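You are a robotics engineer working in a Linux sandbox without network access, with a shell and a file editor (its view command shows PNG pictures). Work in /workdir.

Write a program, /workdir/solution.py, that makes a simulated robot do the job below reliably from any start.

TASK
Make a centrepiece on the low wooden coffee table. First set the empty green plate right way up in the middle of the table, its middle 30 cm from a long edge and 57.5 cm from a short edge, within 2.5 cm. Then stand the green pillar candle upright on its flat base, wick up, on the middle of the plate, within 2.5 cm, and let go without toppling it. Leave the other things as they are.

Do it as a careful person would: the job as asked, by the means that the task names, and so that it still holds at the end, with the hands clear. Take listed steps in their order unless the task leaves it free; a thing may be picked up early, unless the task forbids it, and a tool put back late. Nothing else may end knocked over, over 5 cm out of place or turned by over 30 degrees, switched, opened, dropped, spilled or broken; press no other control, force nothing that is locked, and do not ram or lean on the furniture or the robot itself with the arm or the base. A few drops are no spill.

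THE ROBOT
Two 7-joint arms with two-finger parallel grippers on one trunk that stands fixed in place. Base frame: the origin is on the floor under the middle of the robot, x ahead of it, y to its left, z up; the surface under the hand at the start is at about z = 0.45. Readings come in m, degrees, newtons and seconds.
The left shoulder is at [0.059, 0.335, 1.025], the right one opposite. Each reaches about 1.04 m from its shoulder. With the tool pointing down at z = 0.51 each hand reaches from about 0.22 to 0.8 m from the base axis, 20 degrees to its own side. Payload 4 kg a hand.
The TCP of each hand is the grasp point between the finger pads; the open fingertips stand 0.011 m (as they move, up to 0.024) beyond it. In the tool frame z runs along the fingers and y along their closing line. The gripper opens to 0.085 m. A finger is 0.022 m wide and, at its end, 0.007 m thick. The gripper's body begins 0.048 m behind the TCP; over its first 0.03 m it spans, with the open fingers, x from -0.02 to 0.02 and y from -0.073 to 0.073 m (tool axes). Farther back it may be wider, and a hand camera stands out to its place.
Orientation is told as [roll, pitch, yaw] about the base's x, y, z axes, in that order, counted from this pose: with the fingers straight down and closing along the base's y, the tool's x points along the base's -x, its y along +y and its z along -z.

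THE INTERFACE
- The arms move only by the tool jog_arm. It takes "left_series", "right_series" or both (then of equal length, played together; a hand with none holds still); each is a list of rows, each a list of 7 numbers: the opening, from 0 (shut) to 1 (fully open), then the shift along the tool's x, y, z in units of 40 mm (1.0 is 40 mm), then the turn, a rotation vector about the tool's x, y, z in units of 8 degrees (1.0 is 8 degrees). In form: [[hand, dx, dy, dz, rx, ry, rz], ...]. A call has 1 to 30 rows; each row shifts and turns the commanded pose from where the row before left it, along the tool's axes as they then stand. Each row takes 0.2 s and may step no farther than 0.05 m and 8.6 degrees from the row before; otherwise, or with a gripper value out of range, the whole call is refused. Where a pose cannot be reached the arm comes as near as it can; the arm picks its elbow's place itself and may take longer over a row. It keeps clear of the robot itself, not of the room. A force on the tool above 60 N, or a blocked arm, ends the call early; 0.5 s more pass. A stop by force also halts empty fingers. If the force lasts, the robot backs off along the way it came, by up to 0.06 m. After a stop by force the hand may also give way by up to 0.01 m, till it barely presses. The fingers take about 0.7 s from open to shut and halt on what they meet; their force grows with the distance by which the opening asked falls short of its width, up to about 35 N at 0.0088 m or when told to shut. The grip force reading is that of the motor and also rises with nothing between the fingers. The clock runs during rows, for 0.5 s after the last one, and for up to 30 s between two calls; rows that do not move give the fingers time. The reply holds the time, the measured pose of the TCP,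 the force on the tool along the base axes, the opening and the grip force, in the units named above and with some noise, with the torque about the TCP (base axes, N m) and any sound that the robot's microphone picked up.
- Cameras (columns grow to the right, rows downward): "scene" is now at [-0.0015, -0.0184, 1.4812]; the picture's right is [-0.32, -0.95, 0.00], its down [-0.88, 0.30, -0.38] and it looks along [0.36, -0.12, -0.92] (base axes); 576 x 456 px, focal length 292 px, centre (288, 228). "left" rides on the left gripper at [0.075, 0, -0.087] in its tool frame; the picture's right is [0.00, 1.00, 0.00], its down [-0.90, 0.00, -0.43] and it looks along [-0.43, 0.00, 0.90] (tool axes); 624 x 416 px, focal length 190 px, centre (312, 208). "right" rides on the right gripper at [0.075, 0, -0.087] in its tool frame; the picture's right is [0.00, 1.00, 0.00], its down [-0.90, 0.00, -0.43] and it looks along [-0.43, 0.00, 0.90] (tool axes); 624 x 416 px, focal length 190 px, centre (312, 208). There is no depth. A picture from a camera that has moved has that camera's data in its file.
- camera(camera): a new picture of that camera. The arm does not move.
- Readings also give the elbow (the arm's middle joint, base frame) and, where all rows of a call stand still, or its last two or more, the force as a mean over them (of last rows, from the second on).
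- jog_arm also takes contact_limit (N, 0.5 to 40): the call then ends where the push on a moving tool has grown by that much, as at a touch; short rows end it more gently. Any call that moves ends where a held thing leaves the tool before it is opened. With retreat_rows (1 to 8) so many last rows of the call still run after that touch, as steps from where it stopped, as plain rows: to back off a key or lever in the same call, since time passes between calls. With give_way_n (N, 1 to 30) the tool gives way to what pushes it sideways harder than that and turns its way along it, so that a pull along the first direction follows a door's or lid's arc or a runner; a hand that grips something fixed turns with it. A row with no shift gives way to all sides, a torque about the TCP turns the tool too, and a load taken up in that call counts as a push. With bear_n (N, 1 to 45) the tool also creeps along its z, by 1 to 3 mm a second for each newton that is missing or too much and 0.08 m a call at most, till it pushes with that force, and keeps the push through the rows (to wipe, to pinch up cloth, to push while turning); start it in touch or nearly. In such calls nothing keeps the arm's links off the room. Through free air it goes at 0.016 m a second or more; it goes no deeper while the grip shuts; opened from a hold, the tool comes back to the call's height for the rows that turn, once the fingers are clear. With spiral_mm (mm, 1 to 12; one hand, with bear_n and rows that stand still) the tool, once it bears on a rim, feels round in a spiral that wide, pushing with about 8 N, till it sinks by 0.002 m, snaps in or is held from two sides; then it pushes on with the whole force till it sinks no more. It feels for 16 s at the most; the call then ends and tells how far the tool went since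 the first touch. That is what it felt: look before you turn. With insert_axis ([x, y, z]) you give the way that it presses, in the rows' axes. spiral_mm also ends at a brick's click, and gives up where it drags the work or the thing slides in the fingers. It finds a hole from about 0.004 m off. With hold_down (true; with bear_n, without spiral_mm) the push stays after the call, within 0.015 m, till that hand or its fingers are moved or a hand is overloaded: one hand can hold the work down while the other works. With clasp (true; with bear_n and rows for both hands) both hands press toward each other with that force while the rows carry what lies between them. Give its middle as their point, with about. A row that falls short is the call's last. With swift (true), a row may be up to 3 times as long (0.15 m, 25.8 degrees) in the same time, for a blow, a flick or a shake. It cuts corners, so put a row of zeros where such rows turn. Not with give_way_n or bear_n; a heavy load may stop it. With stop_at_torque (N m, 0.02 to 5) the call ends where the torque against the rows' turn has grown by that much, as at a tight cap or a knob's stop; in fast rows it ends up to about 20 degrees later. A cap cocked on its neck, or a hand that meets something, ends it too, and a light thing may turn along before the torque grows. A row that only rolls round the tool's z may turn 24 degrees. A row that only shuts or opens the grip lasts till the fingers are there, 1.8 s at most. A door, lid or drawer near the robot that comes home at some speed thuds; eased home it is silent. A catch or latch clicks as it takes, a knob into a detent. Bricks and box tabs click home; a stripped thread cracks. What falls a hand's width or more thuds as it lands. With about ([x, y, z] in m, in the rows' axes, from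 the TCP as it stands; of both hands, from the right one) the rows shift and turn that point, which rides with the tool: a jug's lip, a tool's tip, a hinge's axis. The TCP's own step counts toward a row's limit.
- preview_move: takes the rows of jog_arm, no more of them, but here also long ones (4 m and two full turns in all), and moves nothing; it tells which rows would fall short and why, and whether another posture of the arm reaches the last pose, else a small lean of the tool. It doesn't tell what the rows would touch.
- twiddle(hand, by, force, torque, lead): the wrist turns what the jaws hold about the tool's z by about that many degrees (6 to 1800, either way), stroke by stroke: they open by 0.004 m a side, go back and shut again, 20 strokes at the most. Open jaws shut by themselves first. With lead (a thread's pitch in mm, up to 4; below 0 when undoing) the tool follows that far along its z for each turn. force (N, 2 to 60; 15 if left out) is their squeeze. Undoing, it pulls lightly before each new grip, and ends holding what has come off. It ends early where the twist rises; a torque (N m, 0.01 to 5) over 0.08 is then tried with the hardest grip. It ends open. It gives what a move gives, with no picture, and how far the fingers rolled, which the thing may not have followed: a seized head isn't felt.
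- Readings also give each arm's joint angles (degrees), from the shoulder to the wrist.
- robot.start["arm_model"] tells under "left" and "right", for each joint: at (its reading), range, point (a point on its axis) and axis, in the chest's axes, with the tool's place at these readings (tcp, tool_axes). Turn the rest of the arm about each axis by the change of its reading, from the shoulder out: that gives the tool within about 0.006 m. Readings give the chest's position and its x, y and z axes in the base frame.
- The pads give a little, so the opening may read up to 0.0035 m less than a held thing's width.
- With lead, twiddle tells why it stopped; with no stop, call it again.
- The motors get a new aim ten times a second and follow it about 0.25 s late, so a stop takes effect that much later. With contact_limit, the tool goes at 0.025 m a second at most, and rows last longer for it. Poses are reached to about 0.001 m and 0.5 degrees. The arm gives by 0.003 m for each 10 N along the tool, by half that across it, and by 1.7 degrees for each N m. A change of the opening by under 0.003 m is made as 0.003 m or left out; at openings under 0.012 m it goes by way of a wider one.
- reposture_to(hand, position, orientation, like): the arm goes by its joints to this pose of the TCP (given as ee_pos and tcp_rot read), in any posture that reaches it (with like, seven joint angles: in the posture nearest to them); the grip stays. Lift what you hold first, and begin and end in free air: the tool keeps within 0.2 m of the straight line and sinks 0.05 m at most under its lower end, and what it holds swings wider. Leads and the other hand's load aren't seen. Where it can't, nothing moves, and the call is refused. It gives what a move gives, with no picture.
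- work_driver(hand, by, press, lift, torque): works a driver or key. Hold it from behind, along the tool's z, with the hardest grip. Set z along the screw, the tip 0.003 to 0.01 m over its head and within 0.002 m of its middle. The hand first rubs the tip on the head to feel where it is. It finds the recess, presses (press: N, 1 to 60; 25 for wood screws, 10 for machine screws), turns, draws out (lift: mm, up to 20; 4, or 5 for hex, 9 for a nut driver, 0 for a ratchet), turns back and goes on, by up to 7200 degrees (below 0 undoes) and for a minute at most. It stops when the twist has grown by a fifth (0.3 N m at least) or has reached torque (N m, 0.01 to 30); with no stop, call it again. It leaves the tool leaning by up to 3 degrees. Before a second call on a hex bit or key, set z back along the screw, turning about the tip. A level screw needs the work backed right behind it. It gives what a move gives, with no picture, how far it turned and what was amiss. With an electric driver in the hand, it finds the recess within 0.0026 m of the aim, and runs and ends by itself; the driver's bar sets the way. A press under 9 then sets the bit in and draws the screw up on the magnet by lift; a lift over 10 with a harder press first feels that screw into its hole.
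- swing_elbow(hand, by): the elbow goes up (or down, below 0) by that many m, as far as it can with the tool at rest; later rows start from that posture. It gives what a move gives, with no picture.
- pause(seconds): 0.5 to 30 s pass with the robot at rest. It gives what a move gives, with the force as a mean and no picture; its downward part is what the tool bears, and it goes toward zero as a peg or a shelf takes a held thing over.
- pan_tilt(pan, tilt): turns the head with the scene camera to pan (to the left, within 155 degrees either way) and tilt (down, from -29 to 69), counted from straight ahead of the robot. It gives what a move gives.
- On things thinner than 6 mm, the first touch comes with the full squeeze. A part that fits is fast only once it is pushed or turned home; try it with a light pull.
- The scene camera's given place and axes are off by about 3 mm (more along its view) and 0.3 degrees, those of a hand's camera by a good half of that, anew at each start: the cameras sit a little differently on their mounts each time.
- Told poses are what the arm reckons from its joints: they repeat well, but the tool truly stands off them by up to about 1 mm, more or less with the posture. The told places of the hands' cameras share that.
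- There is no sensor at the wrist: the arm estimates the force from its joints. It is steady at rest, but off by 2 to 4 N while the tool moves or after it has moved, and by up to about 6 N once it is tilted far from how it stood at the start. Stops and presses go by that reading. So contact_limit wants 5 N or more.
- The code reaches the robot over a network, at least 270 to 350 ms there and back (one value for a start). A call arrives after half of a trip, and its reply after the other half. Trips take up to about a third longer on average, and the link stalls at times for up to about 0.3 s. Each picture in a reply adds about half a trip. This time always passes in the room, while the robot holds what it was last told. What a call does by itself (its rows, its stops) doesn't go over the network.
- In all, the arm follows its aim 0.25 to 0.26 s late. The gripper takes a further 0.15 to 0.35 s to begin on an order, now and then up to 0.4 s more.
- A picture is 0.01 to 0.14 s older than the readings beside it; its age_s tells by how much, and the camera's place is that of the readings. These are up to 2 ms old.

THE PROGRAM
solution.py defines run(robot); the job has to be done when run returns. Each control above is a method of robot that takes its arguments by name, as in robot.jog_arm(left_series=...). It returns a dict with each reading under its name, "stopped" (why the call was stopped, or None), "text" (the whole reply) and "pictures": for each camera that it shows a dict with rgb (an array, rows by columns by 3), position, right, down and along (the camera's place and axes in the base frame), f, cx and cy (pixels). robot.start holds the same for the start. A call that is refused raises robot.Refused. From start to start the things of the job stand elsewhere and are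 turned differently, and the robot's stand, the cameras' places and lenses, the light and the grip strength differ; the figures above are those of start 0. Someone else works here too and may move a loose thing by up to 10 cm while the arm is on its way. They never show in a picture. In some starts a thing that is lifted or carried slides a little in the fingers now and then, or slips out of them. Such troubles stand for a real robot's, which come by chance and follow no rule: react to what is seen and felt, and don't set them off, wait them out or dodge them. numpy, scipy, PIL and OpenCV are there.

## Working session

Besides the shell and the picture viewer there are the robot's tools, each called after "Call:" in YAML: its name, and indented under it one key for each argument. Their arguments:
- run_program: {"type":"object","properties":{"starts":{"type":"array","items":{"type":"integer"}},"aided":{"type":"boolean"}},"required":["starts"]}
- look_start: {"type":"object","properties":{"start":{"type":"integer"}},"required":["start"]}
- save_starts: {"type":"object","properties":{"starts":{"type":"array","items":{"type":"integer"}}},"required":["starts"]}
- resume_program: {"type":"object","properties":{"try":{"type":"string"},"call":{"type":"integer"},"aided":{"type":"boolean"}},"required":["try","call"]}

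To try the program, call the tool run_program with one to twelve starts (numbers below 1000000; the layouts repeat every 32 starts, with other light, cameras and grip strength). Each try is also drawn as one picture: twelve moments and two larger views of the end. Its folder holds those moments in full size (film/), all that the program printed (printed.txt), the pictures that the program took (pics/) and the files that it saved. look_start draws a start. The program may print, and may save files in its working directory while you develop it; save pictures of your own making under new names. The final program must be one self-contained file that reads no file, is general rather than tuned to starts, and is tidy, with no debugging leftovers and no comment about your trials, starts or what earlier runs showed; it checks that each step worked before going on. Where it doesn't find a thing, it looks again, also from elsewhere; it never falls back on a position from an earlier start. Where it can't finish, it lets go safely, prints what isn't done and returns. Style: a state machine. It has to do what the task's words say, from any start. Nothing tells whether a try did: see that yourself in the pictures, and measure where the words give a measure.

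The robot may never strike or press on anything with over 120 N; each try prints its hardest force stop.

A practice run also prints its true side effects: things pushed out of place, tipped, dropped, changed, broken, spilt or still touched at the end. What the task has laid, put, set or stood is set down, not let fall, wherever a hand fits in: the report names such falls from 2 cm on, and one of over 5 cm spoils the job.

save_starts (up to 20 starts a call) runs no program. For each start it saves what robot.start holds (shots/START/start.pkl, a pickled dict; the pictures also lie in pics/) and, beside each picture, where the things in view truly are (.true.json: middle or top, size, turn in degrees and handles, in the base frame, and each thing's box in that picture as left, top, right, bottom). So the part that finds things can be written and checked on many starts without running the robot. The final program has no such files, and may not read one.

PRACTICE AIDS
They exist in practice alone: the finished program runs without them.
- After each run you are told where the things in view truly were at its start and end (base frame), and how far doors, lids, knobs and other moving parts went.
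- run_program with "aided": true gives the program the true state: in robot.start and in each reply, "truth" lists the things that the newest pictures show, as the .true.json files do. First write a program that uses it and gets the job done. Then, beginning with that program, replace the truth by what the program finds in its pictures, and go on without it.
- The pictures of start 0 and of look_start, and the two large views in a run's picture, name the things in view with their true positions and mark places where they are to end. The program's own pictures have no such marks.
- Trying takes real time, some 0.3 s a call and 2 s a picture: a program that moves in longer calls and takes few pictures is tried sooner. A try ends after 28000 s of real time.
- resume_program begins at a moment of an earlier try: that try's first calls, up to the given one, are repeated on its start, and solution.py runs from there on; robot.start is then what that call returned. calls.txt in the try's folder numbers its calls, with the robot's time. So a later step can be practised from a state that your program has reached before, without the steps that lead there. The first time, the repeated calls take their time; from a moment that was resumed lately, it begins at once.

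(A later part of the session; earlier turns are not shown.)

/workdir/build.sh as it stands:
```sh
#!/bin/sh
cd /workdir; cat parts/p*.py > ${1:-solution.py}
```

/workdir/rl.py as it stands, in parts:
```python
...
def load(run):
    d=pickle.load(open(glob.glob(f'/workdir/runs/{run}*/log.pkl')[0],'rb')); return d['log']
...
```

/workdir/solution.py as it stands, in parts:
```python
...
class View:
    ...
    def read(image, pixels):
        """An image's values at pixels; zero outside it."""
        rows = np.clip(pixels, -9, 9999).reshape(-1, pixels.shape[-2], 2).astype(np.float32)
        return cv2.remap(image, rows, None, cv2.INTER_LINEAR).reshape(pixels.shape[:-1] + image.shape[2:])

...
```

```bash
cd /workdir && wc -l solution.py && ./build.sh && wc -l solution.py && python -c "import ast;ast.parse(open('solution.py').read())" && ls runs | tail -5
```

```text
1489 solution.py
1489 solution.py
030_start294
031_start134
031_start198
031_start262
031_start294
```

```bash
cd /workdir && cat parts/p8_job.py
```

```text
# ---------------------------------------------------------------- the job

class State(enum.Enum):
    """Each state is carried out by the Job's method of that name, which gives the next one."""
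    SURVEY = "survey"
    DECIDE = "decide"
    REACH = "reach"
    GRASP = "grasp"
    CARRY = "carry"
    SET_DOWN = "set_down"
    RECOVER = "recover"
    WITHDRAW = "withdraw"
    END = "end"


AFTER_SETBACK = {State.SURVEY: State.SURVEY, State.DECIDE: State.SURVEY,
                 State.RECOVER: State.WITHDRAW, State.WITHDRAW: State.SURVEY}


class Job:
    MAX_SURVEYS, MAX_FRUITLESS = 24, 5
    HOME = (0.52, 0.46)  # where a hand's camera rests, ahead of the robot and to its own side
    LOOKOUTS = np.array([(0.50, 0.10), (0.68, 0.06), (0.68, 0.34), (0.40, 0.52)])
    HOME_POSTURE = np.radians([[0, 30, 0, 90, 0, 55, 0]])

    def __init__(self, robot):
        self.rig = Rig(robot)
        self.views = [self.rig.view(camera, picture) for camera, picture in robot.start["pictures"].items()]
        self.table, self.table_found = guess_table(self.views), False
        self.things = {Plate: None, Candle: None}
        self.heights = None      # of the clutter
        self.wicks = {}          # how much of a wick the candle's supposed "top" and "base" have shown
        self.homes = {}          # the postures in which the arms rest
        self.failed = []         # holds that did not work
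        self.way_out = []        # poses through which the working hand can back away
        self.plan = self.grip = self.held = None
        self.may_divert = False  # whether the held thing may still be stood aside after a setback
        self.surveys = self.fruitless = 0  # in all, and since a move was last planned

    def run(self):
        state = State.SURVEY
        while state is not State.END:
            try:
                state = getattr(self, state.value)()
            except (Setback, self.rig.robot.Refused) as setback:
                print(f"Setback in {state.name}: {setback}.")
                state = AFTER_SETBACK.get(state, State.RECOVER)
        print("Not done: " + "; ".join(self.undone()) + "." if self.undone() else "The centrepiece is made.")

    # -- what is known

    @property
    def hand(self):
        return self.plan.hold.hand

    @property
    def kind(self):
        return type(self.plan.target)

    @property
    def other_kind(self):
        return Candle if self.kind is Plate else Plate

    def undone(self):
        """What the latest pictures do not show as done, with some of the tolerance kept for their errors."""
        plate, candle = self.things[Plate], self.things[Candle]
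        steps = []
        if not (plate and plate.apart(plate_goal(self.table)) < TOLERANCE - 0.007):
            steps.append("the plate is not seen right way up in the middle of the table")
        if not (plate and candle and candle.apart(candle_goal(plate)) < TOLERANCE - 0.007):
            steps.append("the candle is not seen upright on the middle of the plate")
        return steps

    def holding(self):
        width, gap = self.kind.HELD_GAP, self.rig.gap(self.hand)
        return self.rig.opening[self.hand] == 0 and max(0.0012, width - 0.01) < gap < width + 0.008

    # -- looking

    def outlook(self, hand, spot):
        """The pose in which a hand's camera looks across the table from over a spot on its own side."""
        side, table = 1 if hand == "left" else -1, self.table
        eye = np.array([spot[0], side * spot[1], 0.98])
        across = table.axes[:, 1] * np.sign(dot(table.axes[:, 1], [1, -0.2 * side, 0]))
        abreast = table.point(0.6 * dot(eye - table.middle, table.axes[:, 0]), 0)
        axes = axes_about(unit(unit(abreast + 0.36 * across - eye) + unit(abreast - 0.18 * across - eye)), across)
        return make_pose(eye - axes @ CAMERA_IN_TOOL, axes)

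    def look_around(self):
        """Pictures of the table from many places, and from others each time; the arms end at rest."""
        rig, views = self.rig, []
        rig.face(self.table.middle)
        for hand in HANDS:
            self.homes[hand] = rig.arms[hand].solve(self.HOME_POSTURE, self.outlook(hand, self.HOME), 20)[0][0]
            self.go_home(hand)
        lookouts = self.LOOKOUTS + 0.03 * heading(137.0 * self.surveys)[:2] * (self.surveys > 1)
        for spots in (*zip(lookouts, lookouts[::-1]), (self.HOME, self.HOME)):
            rig.move_both({hand: self.outlook(hand, spot) for hand, spot in zip(HANDS, spots)})
            views += [rig.view(hand) for hand in HANDS]
        return views + [rig.view("scene")]

    def survey(self):
        """Finds the table and all that is on it."""
        self.surveys += 1
        self.fruitless += 1
        if self.surveys > self.MAX_SURVEYS or self.fruitless > self.MAX_FRUITLESS:
            return State.END
        views = self.look_around() + (self.views if self.surveys == 1 else [])
        if not self.table_found:
            table = find_table(views)
            self.table, self.table_found = table or guess_table(views), table is not None
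        before = self.things[Candle]
        plate, candle = find_things(views, self.table, self.things[Plate], before)
        self.things = {Plate: plate, Candle: candle}
        if not (self.table_found and plate and candle):
            print("The table, the plate or the candle is not found.")
            return State.SURVEY
        self.heights = find_clutter(views, self.table, (plate, candle))
        self.things[Candle] = self.likely_way_round(candle, before)
        return State.DECIDE

    def likely_way_round(self, candle, before):
        """Until the wick is seen from close by, it is taken to be where it was, or else at the end with more room."""
        if before is not None and abs(dot(candle.axis, before.axis)) > 0.7:
            candle = candle if dot(candle.axis, before.axis) > 0 else candle.flipped()
        elif candle.tilt > 45:
            space = Space(self.table, self.heights)
            ahead, behind = space.distance(candle.centre + np.outer([0.09, -0.09], candle.axis))
            candle = candle if ahead >= behind else candle.flipped()
        if before is None or candle.apart(before) > 0.02:
            self.wicks = {}
        return candle

    def aim(self):
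        """Fits the grip to the thing as it is seen now; raises if it or the other thing has been moved."""
        self.views, planned = self.rig.views(), self.plan.thing
        seen = track(self.things[self.kind], self.things[self.other_kind], self.views)
        if seen is None or seen.apart(planned) > 0.015:
            raise Setback(f"the {planned.NAME} is no longer where it was")
        self.things[self.kind] = seen
        self.watch_other()
        rotation = turn_between(planned.axis, seen.axis)
        self.grip = self.plan.hold.grip.moved(make_pose(seen.centre - rotation @ planned.centre, rotation))

    def watch_other(self):
        """Raises if the latest pictures show that the thing which is not being moved has left its place."""
        other = self.things[self.other_kind]
        seen, share = fit_outline(other, self.things[self.kind], self.views, np.eye(6)[:2])
        if share < 0.3 or share > 0.5 and seen.apart(other) > 0.025:
            raise Setback(f"the {other.NAME} is no longer where it was")

    def confirm_wick(self):
        """Goes on if this end has shown a wick, or no less of one than the other end."""
        candle, wicks = self.things[Candle], self.wicks
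        wicks["top"] = max(wicks.get("top", 0), wick_contrast(candle, self.views))
        if wicks["top"] < min(0.13, wicks.get("base", np.inf)):
            self.things[Candle], self.wicks = candle.flipped(), {"top": wicks.get("base", 0), "base": wicks["top"]}
            raise Setback("the wick is not at this end of the candle")

    def measure_held(self):
        """Finds the held thing in the tool's axes anew, since it may have slid; tells whether it was seen."""
        self.views, tool = self.rig.views(), self.rig.pose(self.hand)
        seen = locate_held(self.held, tool, self.things[self.other_kind], self.views)
        if seen is not None:
            self.things[self.kind], self.held = seen, seen.moved(np.linalg.inv(tool))
        return seen is not None

    # -- deciding

    def strategy(self):
        return Strategy(self.rig, self.homes, self.table, self.heights, self.failed)

    def decide(self):
        if not self.undone():
            return State.END
        self.plan = self.strategy().next_plan(self.things[Plate], self.things[Candle])
        if self.plan is None:
            print("No way is found to move the next thing.")
            if not self.wicks and self.things[Candle].tilt > 45:
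                self.things[Candle] = self.things[Candle].flipped()
            return State.SURVEY
        self.grip, self.may_divert, self.fruitless = self.plan.hold.grip, False, 0
        print(f"The {self.hand} hand moves the {self.kind.NAME} to {self.plan.target.centre.round(3)}.")
        return State.REACH

    # -- moving one thing

    def reach(self):
        """Brings the open hand near the thing, aiming anew at each stop."""
        rig, hand, plan = self.rig, self.hand, self.plan
        rig.set_gap(hand, self.grip.gap)
        self.failed.append(plan.hold)
        rig.swing(hand, plan.hold.first_joints)
        rig.go(hand, [self.grip.high])
        if not rig.can_follow(hand, np.concatenate([self.grip.way[1:], plan.carry[1:], plan.put.way[-2::-1]])):
            raise Setback("the arm cannot follow the planned path")
        self.failed.pop()
        self.aim()
        for stop, care in (("hover", {"speed": 0.12}), ("near", {"contact_limit": 10})):
            self.way_out.insert(0, rig.pose(hand))
            rig.go(hand, [getattr(self.grip, stop)], **care)
            self.aim()
        if self.kind is Candle:
            self.confirm_wick()
        return State.GRASP

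    def grasp(self):
        """Takes the thing and lifts it a little."""
        rig, hand, grip = self.rig, self.hand, self.grip
        self.way_out.insert(0, rig.pose(hand))
        self.failed.append(self.plan.hold)
        rig.go(hand, [grip.grasp], contact_limit=10)
        if grip.cradle:
            rig.set_gap(hand, grip.cradle, stages=4)
            self.way_out = grip.way_out(grip.lifted)
            rig.go(hand, [grip.lifted], speed=0.02, turn_speed=6)
        rig.set_gap(hand, 0, stages=6 if grip.cradle else 1)
        if not self.holding():
            raise Setback(f"the fingers did not shut on the {self.kind.NAME}")
        self.held = grip.held
        self.convey([grip.lifted], speed=0.04, turn_speed=15)
        if not (self.measure_held() and self.held.gripped_well()):
            raise Setback(f"the {self.kind.NAME} does not sit well in the fingers")
        self.failed.pop()
        self.may_divert = True
        return State.CARRY

    def convey(self, poses, **options):
        """Moves the held thing; raises unless it is still in the fingers, and arrives or makes the touch asked for."""
        stopped = self.rig.move(self.hand, poses, **options)
        tool = self.rig.pose(self.hand)
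        self.way_out = self.grip.way_out(tool)
        self.things[self.kind] = self.held.moved(tool)
        if not self.holding():
            raise Setback(f"the {self.kind.NAME} has slipped out of the fingers")
        if "contact_limit" not in options and (stopped or not self.rig.is_at(self.hand, poses[-1], 0.02, 10)):
            raise Setback(f"the {self.kind.NAME} did not arrive ({stopped or 'it fell short'})")

    def carry(self):
        """Follows the planned path leg by leg, and higher by as much as the thing has sunk in the fingers."""
        for first in range(0, Planner.CARRY_STEPS, 4):
            leg = self.plan.carry[first:first + 5]
            planned, real = (placed(leg, held.surface())[..., 2].min(axis=1)
                             for held in (self.plan.hold.grip.held, self.held))
            self.convey(shifted(leg, np.maximum(planned - real, 0)[:, None] * UP), speed=0.1, turn_speed=30)
            self.measure_held()
            self.watch_other()
        return State.SET_DOWN

    def set_down(self):
        """Lowers the thing until it rests at its target."""
        target, self.grip = self.plan.target, self.plan.put
        if self.kind is Plate:
            self.lay_plate(target)
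        else:
            self.stand_candle(target)
        self.things[self.kind] = target
        return State.WITHDRAW

    def lay_plate(self, target):
        offset = (target.centre - self.held.moved(self.grip.lifted).centre) * [1, 1, 0]
        self.grip = self.grip.moved(make_pose(offset, np.eye(3)))
        self.convey([self.grip.lifted], speed=0.06)
        self.convey([self.grip.grasp], speed=0.04, turn_speed=15)

    def stand_candle(self, target):
        for _ in range(3):
            axes = turn_between(self.things[Candle].axis, target.axis) @ self.rig.pose(self.hand)[:3, :3]
            standing = make_pose(target.centre - axes @ self.held.centre, axes)
            self.convey([shifted(standing, 0.012 * UP)], speed=0.06, turn_speed=20)
            self.convey([shifted(standing, -0.008 * UP)], speed=0.012, contact_limit=6)
            self.measure_held()
            candle = self.things[Candle]
            if candle.tilt < 9 and (np.abs(candle.centre - target.centre) < [0.01, 0.01, 0.008]).all():
                return
        raise Setback("the candle does not come to stand")

    # -- getting clear

    def recover(self):
        """After a setback: a thing still held is stood aside or, failing that, lowered where it is."""
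        rig, hand = self.rig, self.hand
        if self.held is not None and self.holding():
            self.measure_held()
            aside, self.may_divert = self.diversion() if self.may_divert else None, False
            if aside is not None:
                self.plan = aside
                return State.CARRY
            drop = over_table(self.things[self.kind].surface(), 0) + 0.005
            rig.move(hand, [shifted(rig.pose(hand), -drop * UP)], speed=0.02, contact_limit=6)
            self.way_out = self.grip.way_out(rig.pose(hand))
        return State.WITHDRAW

    def diversion(self):
        """A plan for standing the held thing aside, with the other thing sought anew; None if there is none."""
        green, thing, other = GreenRays(self.views, self.table), self.things[self.kind], self.things[self.other_kind]
        if len(green.seeds):
            other = locate(green.search(self.other_kind, thing, other), thing, self.views) or other
            self.things[self.other_kind] = other
        grip = replace(self.plan.hold.grip, lifted=self.rig.pose(self.hand), held=self.held)
        hold = replace(self.plan.hold, grip=grip, joints=self.rig.joints(self.hand), cost=0)
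        strategy = self.strategy()
        planner = strategy.planner(thing, other)
        plans = filter(None, (planner.best_plan([hold], place) for place in strategy.parking_places(thing, other)))
        return min(itertools.islice(plans, 4), key=lambda plan: plan.cost, default=None)

    def withdraw(self):
        """Lets go and backs the hand away from the thing, slowly at first."""
        way_out, self.way_out, self.held = self.way_out, [], None
        self.rig.set_gap(self.hand, self.grip.gap, stages=5)
        self.rig.move(self.hand, way_out[:1], speed=0.06)
        self.rig.move(self.hand, way_out[1:])
        return State.SURVEY

    def go_home(self, hand):
        """Swings an arm to its resting posture, from higher up if it cannot from where it is."""
        for _ in range(2):
            try:
                return self.rig.swing(hand, self.homes[hand])
            except Setback:
                self.rig.move(hand, [shifted(self.rig.pose(hand), 0.12 * UP)])


def run(robot):
    Job(robot).run()
```

Call:
run_program:
  starts: [1025,1026,1028,1030,1031,1035,1036,1037,1043,1044,1051,1053]
  aided: false

```text
start 1025: the program ran to its end; ended at 332 s after 217 calls; force stops 0; side effects: none; picture: runs/032_start1025/film.png
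truly, at the start (base frame, m): side plate middle [0.589, -0.224, 0.461], turned -44.0 degrees; coffee table top top [0.548, -0.159, 0.45], turned -45.0 degrees; pillar candle middle [0.616, -0.192, 0.496], turned -46.0 degrees; lever nutcracker lever middle [0.247, -0.431, 0.62], turned to 0.0 degrees (shut 0.0, open 75.0)
truly, at the end (base frame, m): side plate middle [0.55, -0.162, 0.461], turned -28.0 degrees; coffee table top top [0.548, -0.159, 0.45], turned -45.0 degrees; pillar candle middle [0.548, -0.161, 0.515], turned -105.0 degrees; lever nutcracker lever middle [0.247, -0.431, 0.62], turned to 0.0 degrees (shut 0.0, open 75.0)
truly, parts that move: lever nutcracker lever turns from 0 (shut) to 75 (open) degrees: 0 at the start, 0 to 0 on the way, 0 at the end; television remote channel key slides from 0 (shut) to 3 (open) mm: -0 at the start, -0 to -0 on the way, -0 at the end; television remote power key slides from 0 (shut) to 3 (open) mm: -0 at the start, -0 to -0 on the way, -0 at the end
The right hand moves the candle to [0.545 0.054 0.51 ].
The right hand moves the plate to [ 0.545 -0.158  0.461].
The left hand moves the candle to [ 0.549 -0.162  0.515].
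The centrepiece is made.

start 1026: the program ran to its end; ended at 327 s after 192 calls; force stops 0; side effects: none; picture: runs/032_start1026/film.png
truly, at the start (base frame, m): side plate middle [0.562, -0.032, 0.461], turned 123.0 degrees; coffee table top top [0.548, -0.159, 0.45], turned -45.0 degrees; pillar candle middle [0.758, -0.034, 0.483], turned -46.0 degrees
truly, at the end (base frame, m): side plate middle [0.55, -0.157, 0.461], turned 123.0 degrees; coffee table top top [0.548, -0.159, 0.45], turned -45.0 degrees; pillar candle middle [0.55, -0.154, 0.515], turned -161.0 degrees; lever nutcracker lever middle [0.247, -0.431, 0.62], turned to 0.0 degrees (shut 0.0, open 75.0)
truly, parts that move: lever nutcracker lever turns from 0 (shut) to 75 (open) degrees: 0 at the start, 0 to 0 on the way, 0 at the end; television remote channel key slides from 0 (shut) to 3 (open) mm: -0 at the start, -0 to -0 on the way, -0 at the end
The table, the plate or the candle is not found.
The left hand moves the plate to [ 0.546 -0.158  0.461].
No way is found to move the next thing.
The right hand moves the candle to [ 0.55  -0.154  0.515].
The centrepiece is made.

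start 1028: the program ran to its end; ended at 408 s after 267 calls; force stops 0; side effects: none; picture: runs/032_start1028/film.png
truly, at the start (base frame, m): side plate middle [0.604, 0.079, 0.461], turned 129.0 degrees; coffee table top top [0.583, -0.124, 0.45], turned -45.0 degrees; pillar candle middle [0.675, -0.111, 0.483], turned -46.0 degrees
truly, at the end (base frame, m): side plate middle [0.588, -0.122, 0.461], turned 130.0 degrees; coffee table top top [0.583, -0.124, 0.45], turned -45.0 degrees; pillar candle middle [0.586, -0.119, 0.515], turned -174.0 degrees; lever nutcracker lever middle [0.282, -0.395, 0.62], turned to 0.0 degrees (shut 0.0, open 75.0)
truly, parts that move: lever nutcracker lever turns from 0 (shut) to 75 (open) degrees: 0 at the start, 0 to 0 on the way, 0 at the end; television remote channel key slides from 0 (shut) to 3 (open) mm: -0 at the start, -0 to -0 on the way, -0 at the end; television remote power key slides from 0 (shut) to 3 (open) mm: -0 at the start, -0 to -0 on the way, -0 at the end
The right hand moves the candle to [ 0.759 -0.192  0.51 ].
The right hand moves the plate to [ 0.582 -0.122  0.461].
The right hand moves the candle to [ 0.587 -0.12   0.515].
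Setback in GRASP: the candle does not sit well in the fingers.
The right hand moves the candle to [ 0.587 -0.12   0.515].
The centrepiece is made.

start 1030: the program ran to its end; ended at 249 s after 155 calls; force stops 0; side effects: none; picture: runs/032_start1030/film.png
truly, at the start (base frame, m): side plate middle [0.658, -0.048, 0.495], turned 93.0 degrees; coffee table top top [0.513, -0.124, 0.45], turned -45.0 degrees; pillar candle middle [0.73, -0.028, 0.482], turned -38.0 degrees
truly, at the end (base frame, m): side plate middle [0.513, -0.127, 0.461], turned 65.0 degrees; coffee table top top [0.513, -0.124, 0.45], turned -45.0 degrees; pillar candle middle [0.515, -0.13, 0.515], turned -165.0 degrees; lever nutcracker lever middle [0.212, -0.395, 0.62], turned to 0.0 degrees (shut 0.0, open 75.0)
truly, parts that move: lever nutcracker lever turns from 0 (shut) to 75 (open) degrees: 0 at the start, 0 to 0 on the way, 0 at the end; television remote power key slides from 0 (shut) to 3 (open) mm: -0 at the start, -0 to -0 on the way, -0 at the end; television remote channel key slides from 0 (shut) to 3 (open) mm: -0 at the start, -0 to -0 on the way, -0 at the end
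The right hand moves the plate to [ 0.513 -0.123  0.461].
The right hand moves the candle to [ 0.514 -0.128  0.515].
The centrepiece is made.

start 1031: the program ran to its end; ended at 226 s after 150 calls; force stops 0; side effects: none; picture: runs/032_start1031/film.png
truly, at the start (base frame, m): side plate middle [0.554, 0.11, 0.461], turned 156.0 degrees; coffee table top top [0.7, -0.175, 0.45], turned 0.0 degrees; pillar candle middle [0.76, 0.089, 0.483], turned -1.0 degrees
truly, at the end (base frame, m): side plate middle [0.706, -0.182, 0.461], turned 127.0 degrees; coffee table top top [0.7, -0.175, 0.45], turned 0.0 degrees; pillar candle middle [0.707, -0.182, 0.515], turned 179.0 degrees; lever nutcracker lever middle [0.679, -0.58, 0.62], turned to 0.0 degrees (shut 0.0, open 75.0)
truly, parts that move: lever nutcracker lever turns from 0 (shut) to 75 (open) degrees: 0 at the start, 0 to 0 on the way, 0 at the end; television remote channel key slides from 0 (shut) to 3 (open) mm: -0 at the start, -0 to -0 on the way, -0 at the end
The right hand moves the plate to [ 0.697 -0.175  0.461].
The right hand moves the candle to [ 0.705 -0.183  0.515].
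The centrepiece is made.

start 1035: the program ran to its end; ended at 222 s after 148 calls; force stops 0; side effects: none; picture: runs/032_start1035/film.png
truly, at the start (base frame, m): side plate middle [0.726, -0.091, 0.461], turned 73.0 degrees; coffee table top top [0.775, 0.1, 0.45], turned 90.0 degrees; pillar candle middle [0.577, 0.065, 0.483], turned 89.0 degrees
truly, at the end (base frame, m): side plate middle [0.779, 0.097, 0.461], turned 87.0 degrees; coffee table top top [0.775, 0.1, 0.45], turned 90.0 degrees; pillar candle middle [0.782, 0.091, 0.515], turned 81.0 degrees
truly, parts that move: television remote power key slides from 0 (shut) to 3 (open) mm: -0 at the start, -0 to -0 on the way, -0 at the end; television remote channel key slides from 0 (shut) to 3 (open) mm: -0 at the start, -0 to -0 on the way, -0 at the end; lever nutcracker lever turns from 0 (shut) to 75 (open) degrees: 0 at the start, 0 to 0 on the way, 0 at the end
The right hand moves the plate to [0.78  0.096 0.461].
The left hand moves the candle to [0.781 0.094 0.515].
The centrepiece is made.

start 1036: the program ran to its end; ended at 345 s after 216 calls; force stops 0; side effects: none; picture: runs/032_start1036/film.png
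truly, at the start (base frame, m): side plate middle [0.572, -0.154, 0.461], turned -170.0 degrees; coffee table top top [0.513, -0.124, 0.45], turned -45.0 degrees; pillar candle middle [0.612, -0.126, 0.497], turned -49.0 degrees
truly, at the end (base frame, m): side plate middle [0.513, -0.119, 0.461], turned 175.0 degrees; coffee table top top [0.513, -0.124, 0.45], turned -45.0 degrees; pillar candle middle [0.513, -0.119, 0.515], turned -105.0 degrees; lever nutcracker lever middle [0.212, -0.395, 0.62], turned to 0.0 degrees (shut 0.0, open 75.0)
truly, parts that move: lever nutcracker lever turns from 0 (shut) to 75 (open) degrees: 0 at the start, 0 to 0 on the way, 0 at the end; television remote channel key slides from 0 (shut) to 3 (open) mm: -0 at the start, -0 to -0 on the way, -0 at the end
The right hand moves the candle to [ 0.3  -0.19  0.51].
The left hand moves the plate to [ 0.512 -0.12   0.461].
The left hand moves the candle to [ 0.513 -0.117  0.515].
The centrepiece is made.

start 1037: the program ran to its end; ended at 215 s after 149 calls; force stops 0; side effects: none; picture: runs/032_start1037/film.png
truly, at the start (base frame, m): side plate middle [0.41, 0.004, 0.461], turned 143.0 degrees; coffee table top top [0.477, -0.159, 0.45], turned -45.0 degrees; pillar candle middle [0.601, -0.003, 0.483], turned -46.0 degrees
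truly, at the end (base frame, m): side plate middle [0.476, -0.158, 0.461], turned 127.0 degrees; coffee table top top [0.477, -0.159, 0.45], turned -45.0 degrees; pillar candle middle [0.477, -0.155, 0.515], turned 28.0 degrees; lever nutcracker lever middle [0.176, -0.431, 0.62], turned to 0.0 degrees (shut 0.0, open 75.0)
truly, parts that move: lever nutcracker lever turns from 0 (shut) to 75 (open) degrees: 0 at the start, 0 to 0 on the way, 0 at the end; television remote power key slides from 0 (shut) to 3 (open) mm: -0 at the start, -0 to -0 on the way, -0 at the end; television remote channel key slides from 0 (shut) to 3 (open) mm: -0 at the start, -0 to -0 on the way, -0 at the end
The right hand moves the plate to [ 0.476 -0.157  0.461].
The left hand moves the candle to [ 0.476 -0.156  0.515].
The centrepiece is made.

start 1043: the program ran to its end; ended at 350 s after 217 calls; force stops 0; side effects: none; picture: runs/032_start1043/film.png
truly, at the start (base frame, m): side plate middle [0.455, 0.038, 0.461], turned -149.0 degrees; coffee table top top [0.477, -0.159, 0.45], turned -45.0 degrees; pillar candle middle [0.637, -0.083, 0.483], turned -46.0 degrees
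truly, at the end (base frame, m): side plate middle [0.477, -0.16, 0.461], turned -164.0 degrees; coffee table top top [0.477, -0.159, 0.45], turned -45.0 degrees; pillar candle middle [0.477, -0.158, 0.515], turned 169.0 degrees; lever nutcracker lever middle [0.176, -0.431, 0.62], turned to 0.0 degrees (shut 0.0, open 75.0)
truly, parts that move: lever nutcracker lever turns from 0 (shut) to 75 (open) degrees: 0 at the start, 0 to 0 on the way, 0 at the end; television remote power key slides from 0 (shut) to 3 (open) mm: -0 at the start, -0 to -0 on the way, -0 at the end; television remote channel key slides from 0 (shut) to 3 (open) mm: -0 at the start, -0 to -0 on the way, -0 at the end
The right hand moves the candle to [ 0.653 -0.227  0.51 ].
The right hand moves the plate to [ 0.476 -0.157  0.461].
The right hand moves the candle to [ 0.477 -0.159  0.515].
The centrepiece is made.

start 1044: the program ran to its end; ended at 403 s after 266 calls; force stops 0; side effects: none; picture: runs/032_start1044/film.png
truly, at the start (base frame, m): side plate middle [0.433, -0.034, 0.461], turned -45.0 degrees; coffee table top top [0.477, -0.159, 0.45], turned -45.0 degrees; pillar candle middle [0.533, -0.187, 0.483], turned -46.0 degrees; lever nutcracker lever middle [0.176, -0.431, 0.62], turned to 0.0 degrees (shut 0.0, open 75.0)
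truly, at the end (base frame, m): side plate middle [0.478, -0.156, 0.461], turned -45.0 degrees; coffee table top top [0.477, -0.159, 0.45], turned -45.0 degrees; pillar candle middle [0.478, -0.153, 0.515], turned 24.0 degrees; lever nutcracker lever middle [0.176, -0.431, 0.62], turned to 0.0 degrees (shut 0.0, open 75.0)
truly, parts that move: lever nutcracker lever turns from 0 (shut) to 75 (open) degrees: 0 at the start, 0 to 0 on the way, 0 at the end; television remote power key slides from 0 (shut) to 3 (open) mm: -0 at the start, -0 to -0 on the way, -0 at the end; television remote channel key slides from 0 (shut) to 3 (open) mm: -0 at the start, -0 to -0 on the way, -0 at the end
The right hand moves the candle to [ 0.352 -0.317  0.51 ].
The left hand moves the plate to [ 0.476 -0.158  0.461].
The left hand moves the candle to [ 0.477 -0.156  0.515].
Setback in GRASP: the candle does not sit well in the fingers.
The left hand moves the candle to [ 0.477 -0.155  0.515].
The centrepiece is made.

start 1051: the program ran to its end; ended at 376 s after 250 calls; force stops 0; side effects: none; picture: runs/032_start1051/film.png
truly, at the start (base frame, m): side plate middle [0.483, 0.074, 0.461], turned -13.0 degrees; coffee table top top [0.513, -0.124, 0.45], turned -45.0 degrees; pillar candle middle [0.625, 0.044, 0.483], turned -46.0 degrees
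truly, at the end (base frame, m): side plate middle [0.512, -0.12, 0.461], turned -13.0 degrees; coffee table top top [0.513, -0.124, 0.45], turned -45.0 degrees; pillar candle middle [0.511, -0.12, 0.515], turned -129.0 degrees; lever nutcracker lever middle [0.212, -0.395, 0.62], turned to 0.0 degrees (shut 0.0, open 75.0)
truly, parts that move: lever nutcracker lever turns from 0 (shut) to 75 (open) degrees: 0 at the start, 0 to 0 on the way, 0 at the end; television remote channel key slides from 0 (shut) to 3 (open) mm: -0 at the start, -0 to -0 on the way, -0 at the end; television remote power key slides from 0 (shut) to 3 (open) mm: -0 at the start, -0 to -0 on the way, -0 at the end
The right hand moves the candle to [ 0.725 -0.054  0.51 ].
The left hand moves the plate to [ 0.512 -0.124  0.461].
The right hand moves the candle to [ 0.512 -0.122  0.515].
Setback in REACH: the candle is no longer where it was.
The right hand moves the candle to [ 0.512 -0.121  0.515].
The centrepiece is made.

start 1053: the program ran to its end; ended at 345 s after 217 calls; force stops 0; side effects: none; picture: runs/032_start1053/film.png
truly, at the start (base frame, m): side plate middle [0.557, -0.181, 0.461], turned 96.0 degrees; coffee table top top [0.477, -0.159, 0.45], turned -45.0 degrees; pillar candle middle [0.596, -0.139, 0.498], turned -48.0 degrees
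truly, at the end (base frame, m): side plate middle [0.48, -0.163, 0.461], turned 97.0 degrees; coffee table top top [0.477, -0.159, 0.45], turned -45.0 degrees; pillar candle middle [0.481, -0.163, 0.515], turned 120.0 degrees; lever nutcracker lever middle [0.176, -0.431, 0.62], turned to 0.0 degrees (shut 0.0, open 75.0)
truly, parts that move: lever nutcracker lever turns from 0 (shut) to 75 (open) degrees: 0 at the start, 0 to 0 on the way, 0 at the end; television remote channel key slides from 0 (shut) to 3 (open) mm: -0 at the start, -0 to -0 on the way, -0 at the end; television remote power key slides from 0 (shut) to 3 (open) mm: -0 at the start, -0 to -0 on the way, -0 at the end
The right hand moves the candle to [0.602 0.108 0.51 ].
The right hand moves the plate to [ 0.478 -0.157  0.461].
The left hand moves the candle to [ 0.482 -0.162  0.515].
The centrepiece is made.
```

```bash
cd /workdir; cp solution.py solution_032.py; ls runs/032_start1025 runs/032_start1025/film; ls runs/032_start1025/pics | tail -12; cat crop.py tile.py
```

```text
runs/032_start1025:
calls.txt
film
film.png
pics
printed.txt
solution.py

runs/032_start1025/film:
00_0s.png
01_37s.png
02_73s.png
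03_97s.png
04_114s.png
05_157s.png
06_184s.png
07_217s.png
08_256s.png
09_285s.png
10_312s.png
11_332s.png
230_right.json
230_right.png
232_left.json
232_left.png
233_right.json
233_right.png
236_left.json
236_left.png
237_right.json
237_right.png
238_scene.json
238_scene.png
import sys,cv2,numpy as np
out=sys.argv[1]; nc=int(sys.argv[2]); T=[]
for a in sys.argv[3:]:
    f,cx,cy,w=a.split(','); im=cv2.imread(f); w=int(w)
    c=cv2.getRectSubPix(im,(w,w*3//4),(float(cx),float(cy))); T.append(cv2.resize(c,(600,450),interpolation=cv2.INTER_CUBIC))
while len(T)%nc: T.append(T[0]*0)
cv2.imwrite(out,np.vstack([np.hstack(T[k:k+nc]) for k in range(0,len(T),nc)]))
import sys,cv2,numpy as np
out=sys.argv[1]; nc=int(sys.argv[2]); sc=float(sys.argv[3]); fs=sys.argv[4:]
ims=[cv2.imread(f) for f in fs]
H=max(i.shape[0] for i in ims);W=max(i.shape[1] for i in ims)
T=[]
for f,i in zip(fs,ims):
    i=cv2.copyMakeBorder(i,0,H-i.shape[0],0,W-i.shape[1],0); i=cv2.resize(i,None,fx=sc,fy=sc,interpolation=cv2.INTER_AREA if sc<1 else cv2.INTER_CUBIC)
    cv2.putText(i,f.split('/')[-1][:-4],(4,16),0,0.55,(0,255,255),1); T.append(i)
while len(T)%nc: T.append(T[0]*0)
cv2.imwrite(out,np.vstack([np.hstack(T[k:k+nc]) for k in range(0,len(T),nc)]))
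```

View /workdir/runs/032_start1026/film.png

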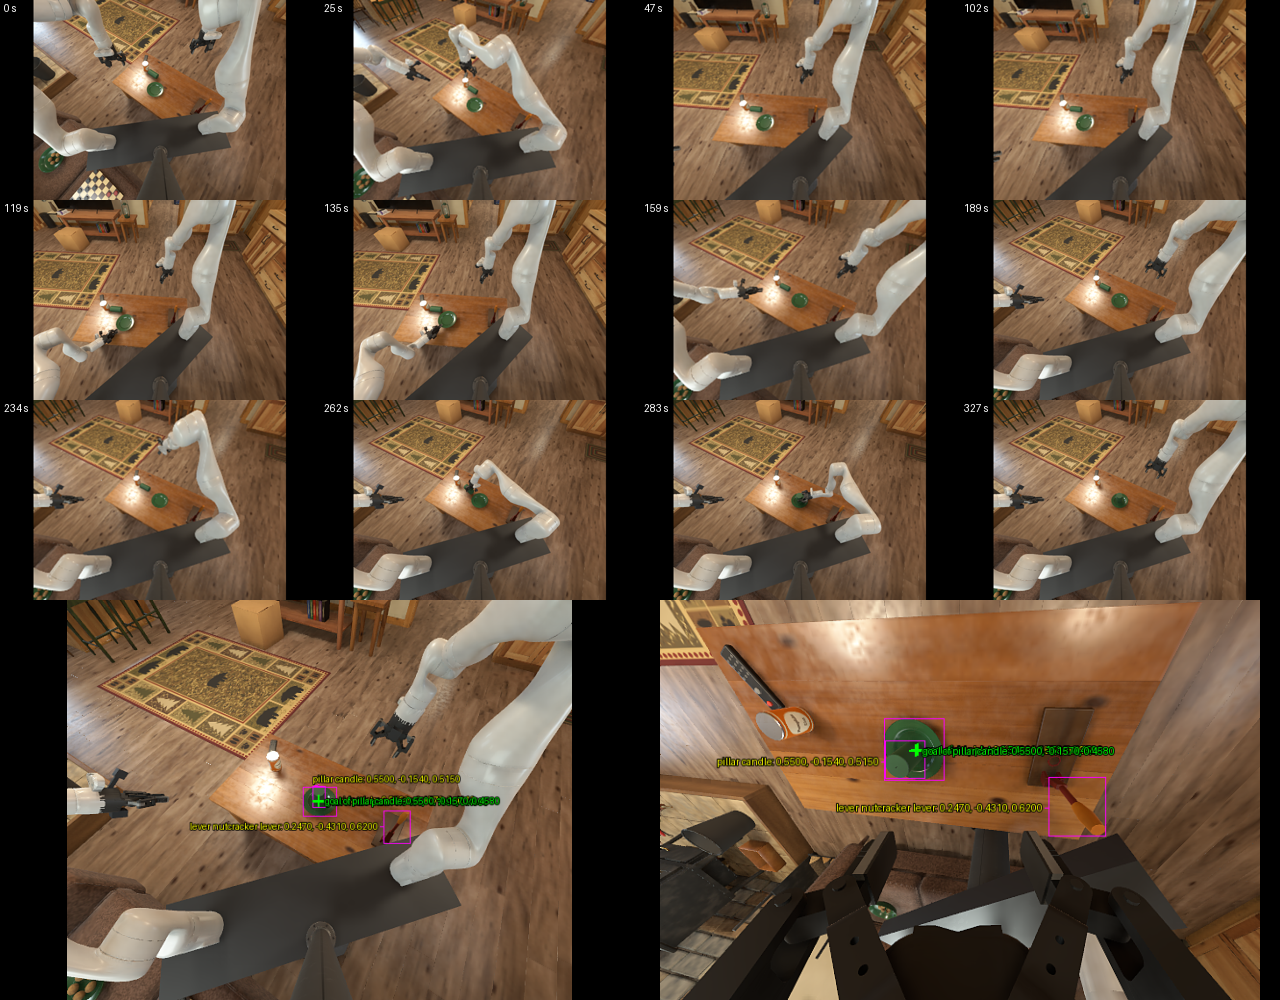

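```bash
cd /workdir && cat runs/032_start1025/pics/237_right.json; echo; tail -5 runs/032_start1025/printed.txt; cat > wick.py <<'E'
import sys,glob,json,re,cv2,numpy as np
# usage: wick.py run out start:x,y ...
run,out=sys.argv[1:3]; T=[]
for a in sys.argv[3:]:
    s,xy=a.split(':'); x,y=map(float,xy.split(',')); top=np.array([x,y,0.578])
    d=f'runs/{run}_start{s}/pics'
    fs=sorted(f for f in glob.glob(d+'/*.json') if 'scene' not in f)
    fs=fs[-13:]
    c=[]
    for f in fs:
        j=json.load(open(f)); 
        p=np.array(j['position']); v=top-p; z=v@np.array(j['along'])
        if z<=0.02: continue
        u=j['cx']+j['f']*(v@np.array(j['right']))/z; w=j['cy']+j['f']*(v@np.array(j['down']))/z
        if 20<u<600 and 20<w<400: c.append((z,f,u,w,j['f']))
    c.sort()
    for z,f,u,w,fo in c[:2]:
        im=cv2.imread(f[:-5]+'.png'); r=int(fo*0.13/z)
        t=cv2.resize(cv2.getRectSubPix(im,(r,r),(u,w)),(210,210),interpolation=cv2.INTER_CUBIC)
        t=np.clip((t/255.)**0.7*255,0,255).astype(np.uint8)
        cv2.putText(t,s+' '+f.split('/')[-1][:-5],(3,14),0,0.45,(0,255,255),1); T.append(t)
while len(T)%6: T.append(T[0]*0)
cv2.imwrite(out,np.vstack([np.hstack(T[k:k+6]) for k in range(0,len(T),6)]))
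E
python wick.py 032 v/w.png 1025:0.548,-0.161 1026:0.55,-0.154 1028:0.586,-0.119 1030:0.515,-0.13 1031:0.707,-0.182 1035:0.782,0.091 1036:0.513,-0.119 1037:0.477,-0.155 1043:0.477,-0.158 1044:0.478,-0.153 1051:0.511,-0.12 1053:0.481,-0.163
```

```text
{"position": [0.5209, -0.4596, 0.9813], "right": [-0.6951, -0.6986, -0.1697], "down": [-0.6525, 0.514, 0.5569], "along": [-0.3018, 0.4978, -0.8131], "f": 190.0, "cx": 312.0, "cy": 208.0, "age_s": 0.08}
The right hand moves the candle to [0.545 0.054 0.51 ].
The right hand moves the plate to [ 0.545 -0.158  0.461].
The left hand moves the candle to [ 0.549 -0.162  0.515].
The centrepiece is made.
```

```bash
cd /workdir && ls -la v/w.png wick.py solution.py solution_032.py && cmp solution.py solution_032.py && echo same
```

```text
-rw-r--r-- 1 agent agent   76095 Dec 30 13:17 solution.py
-rw-r--r-- 1 agent agent   76095 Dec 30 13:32 solution_032.py
-rw-r--r-- 1 agent agent 1394345 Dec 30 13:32 v/w.png
-rw-r--r-- 1 agent agent    1095 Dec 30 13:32 wick.py
same
```

View /workdir/v/w.png

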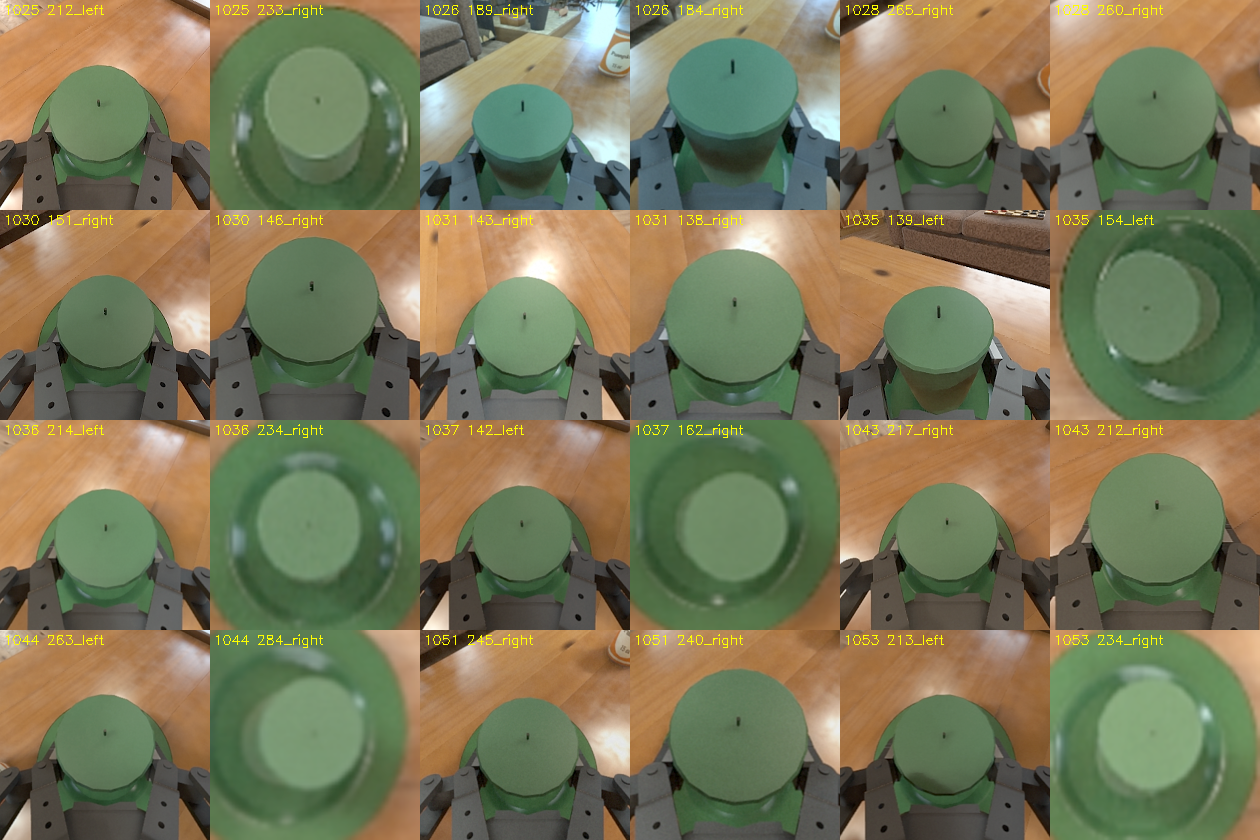

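Call:
run_program:
  starts: [1029,1047,1055]
  aided: false

```text
start 1029: the simulator could not run this start; take another

start 1047: the simulator could not run this start; take another

start 1055: the simulator could not run this start; take another
```

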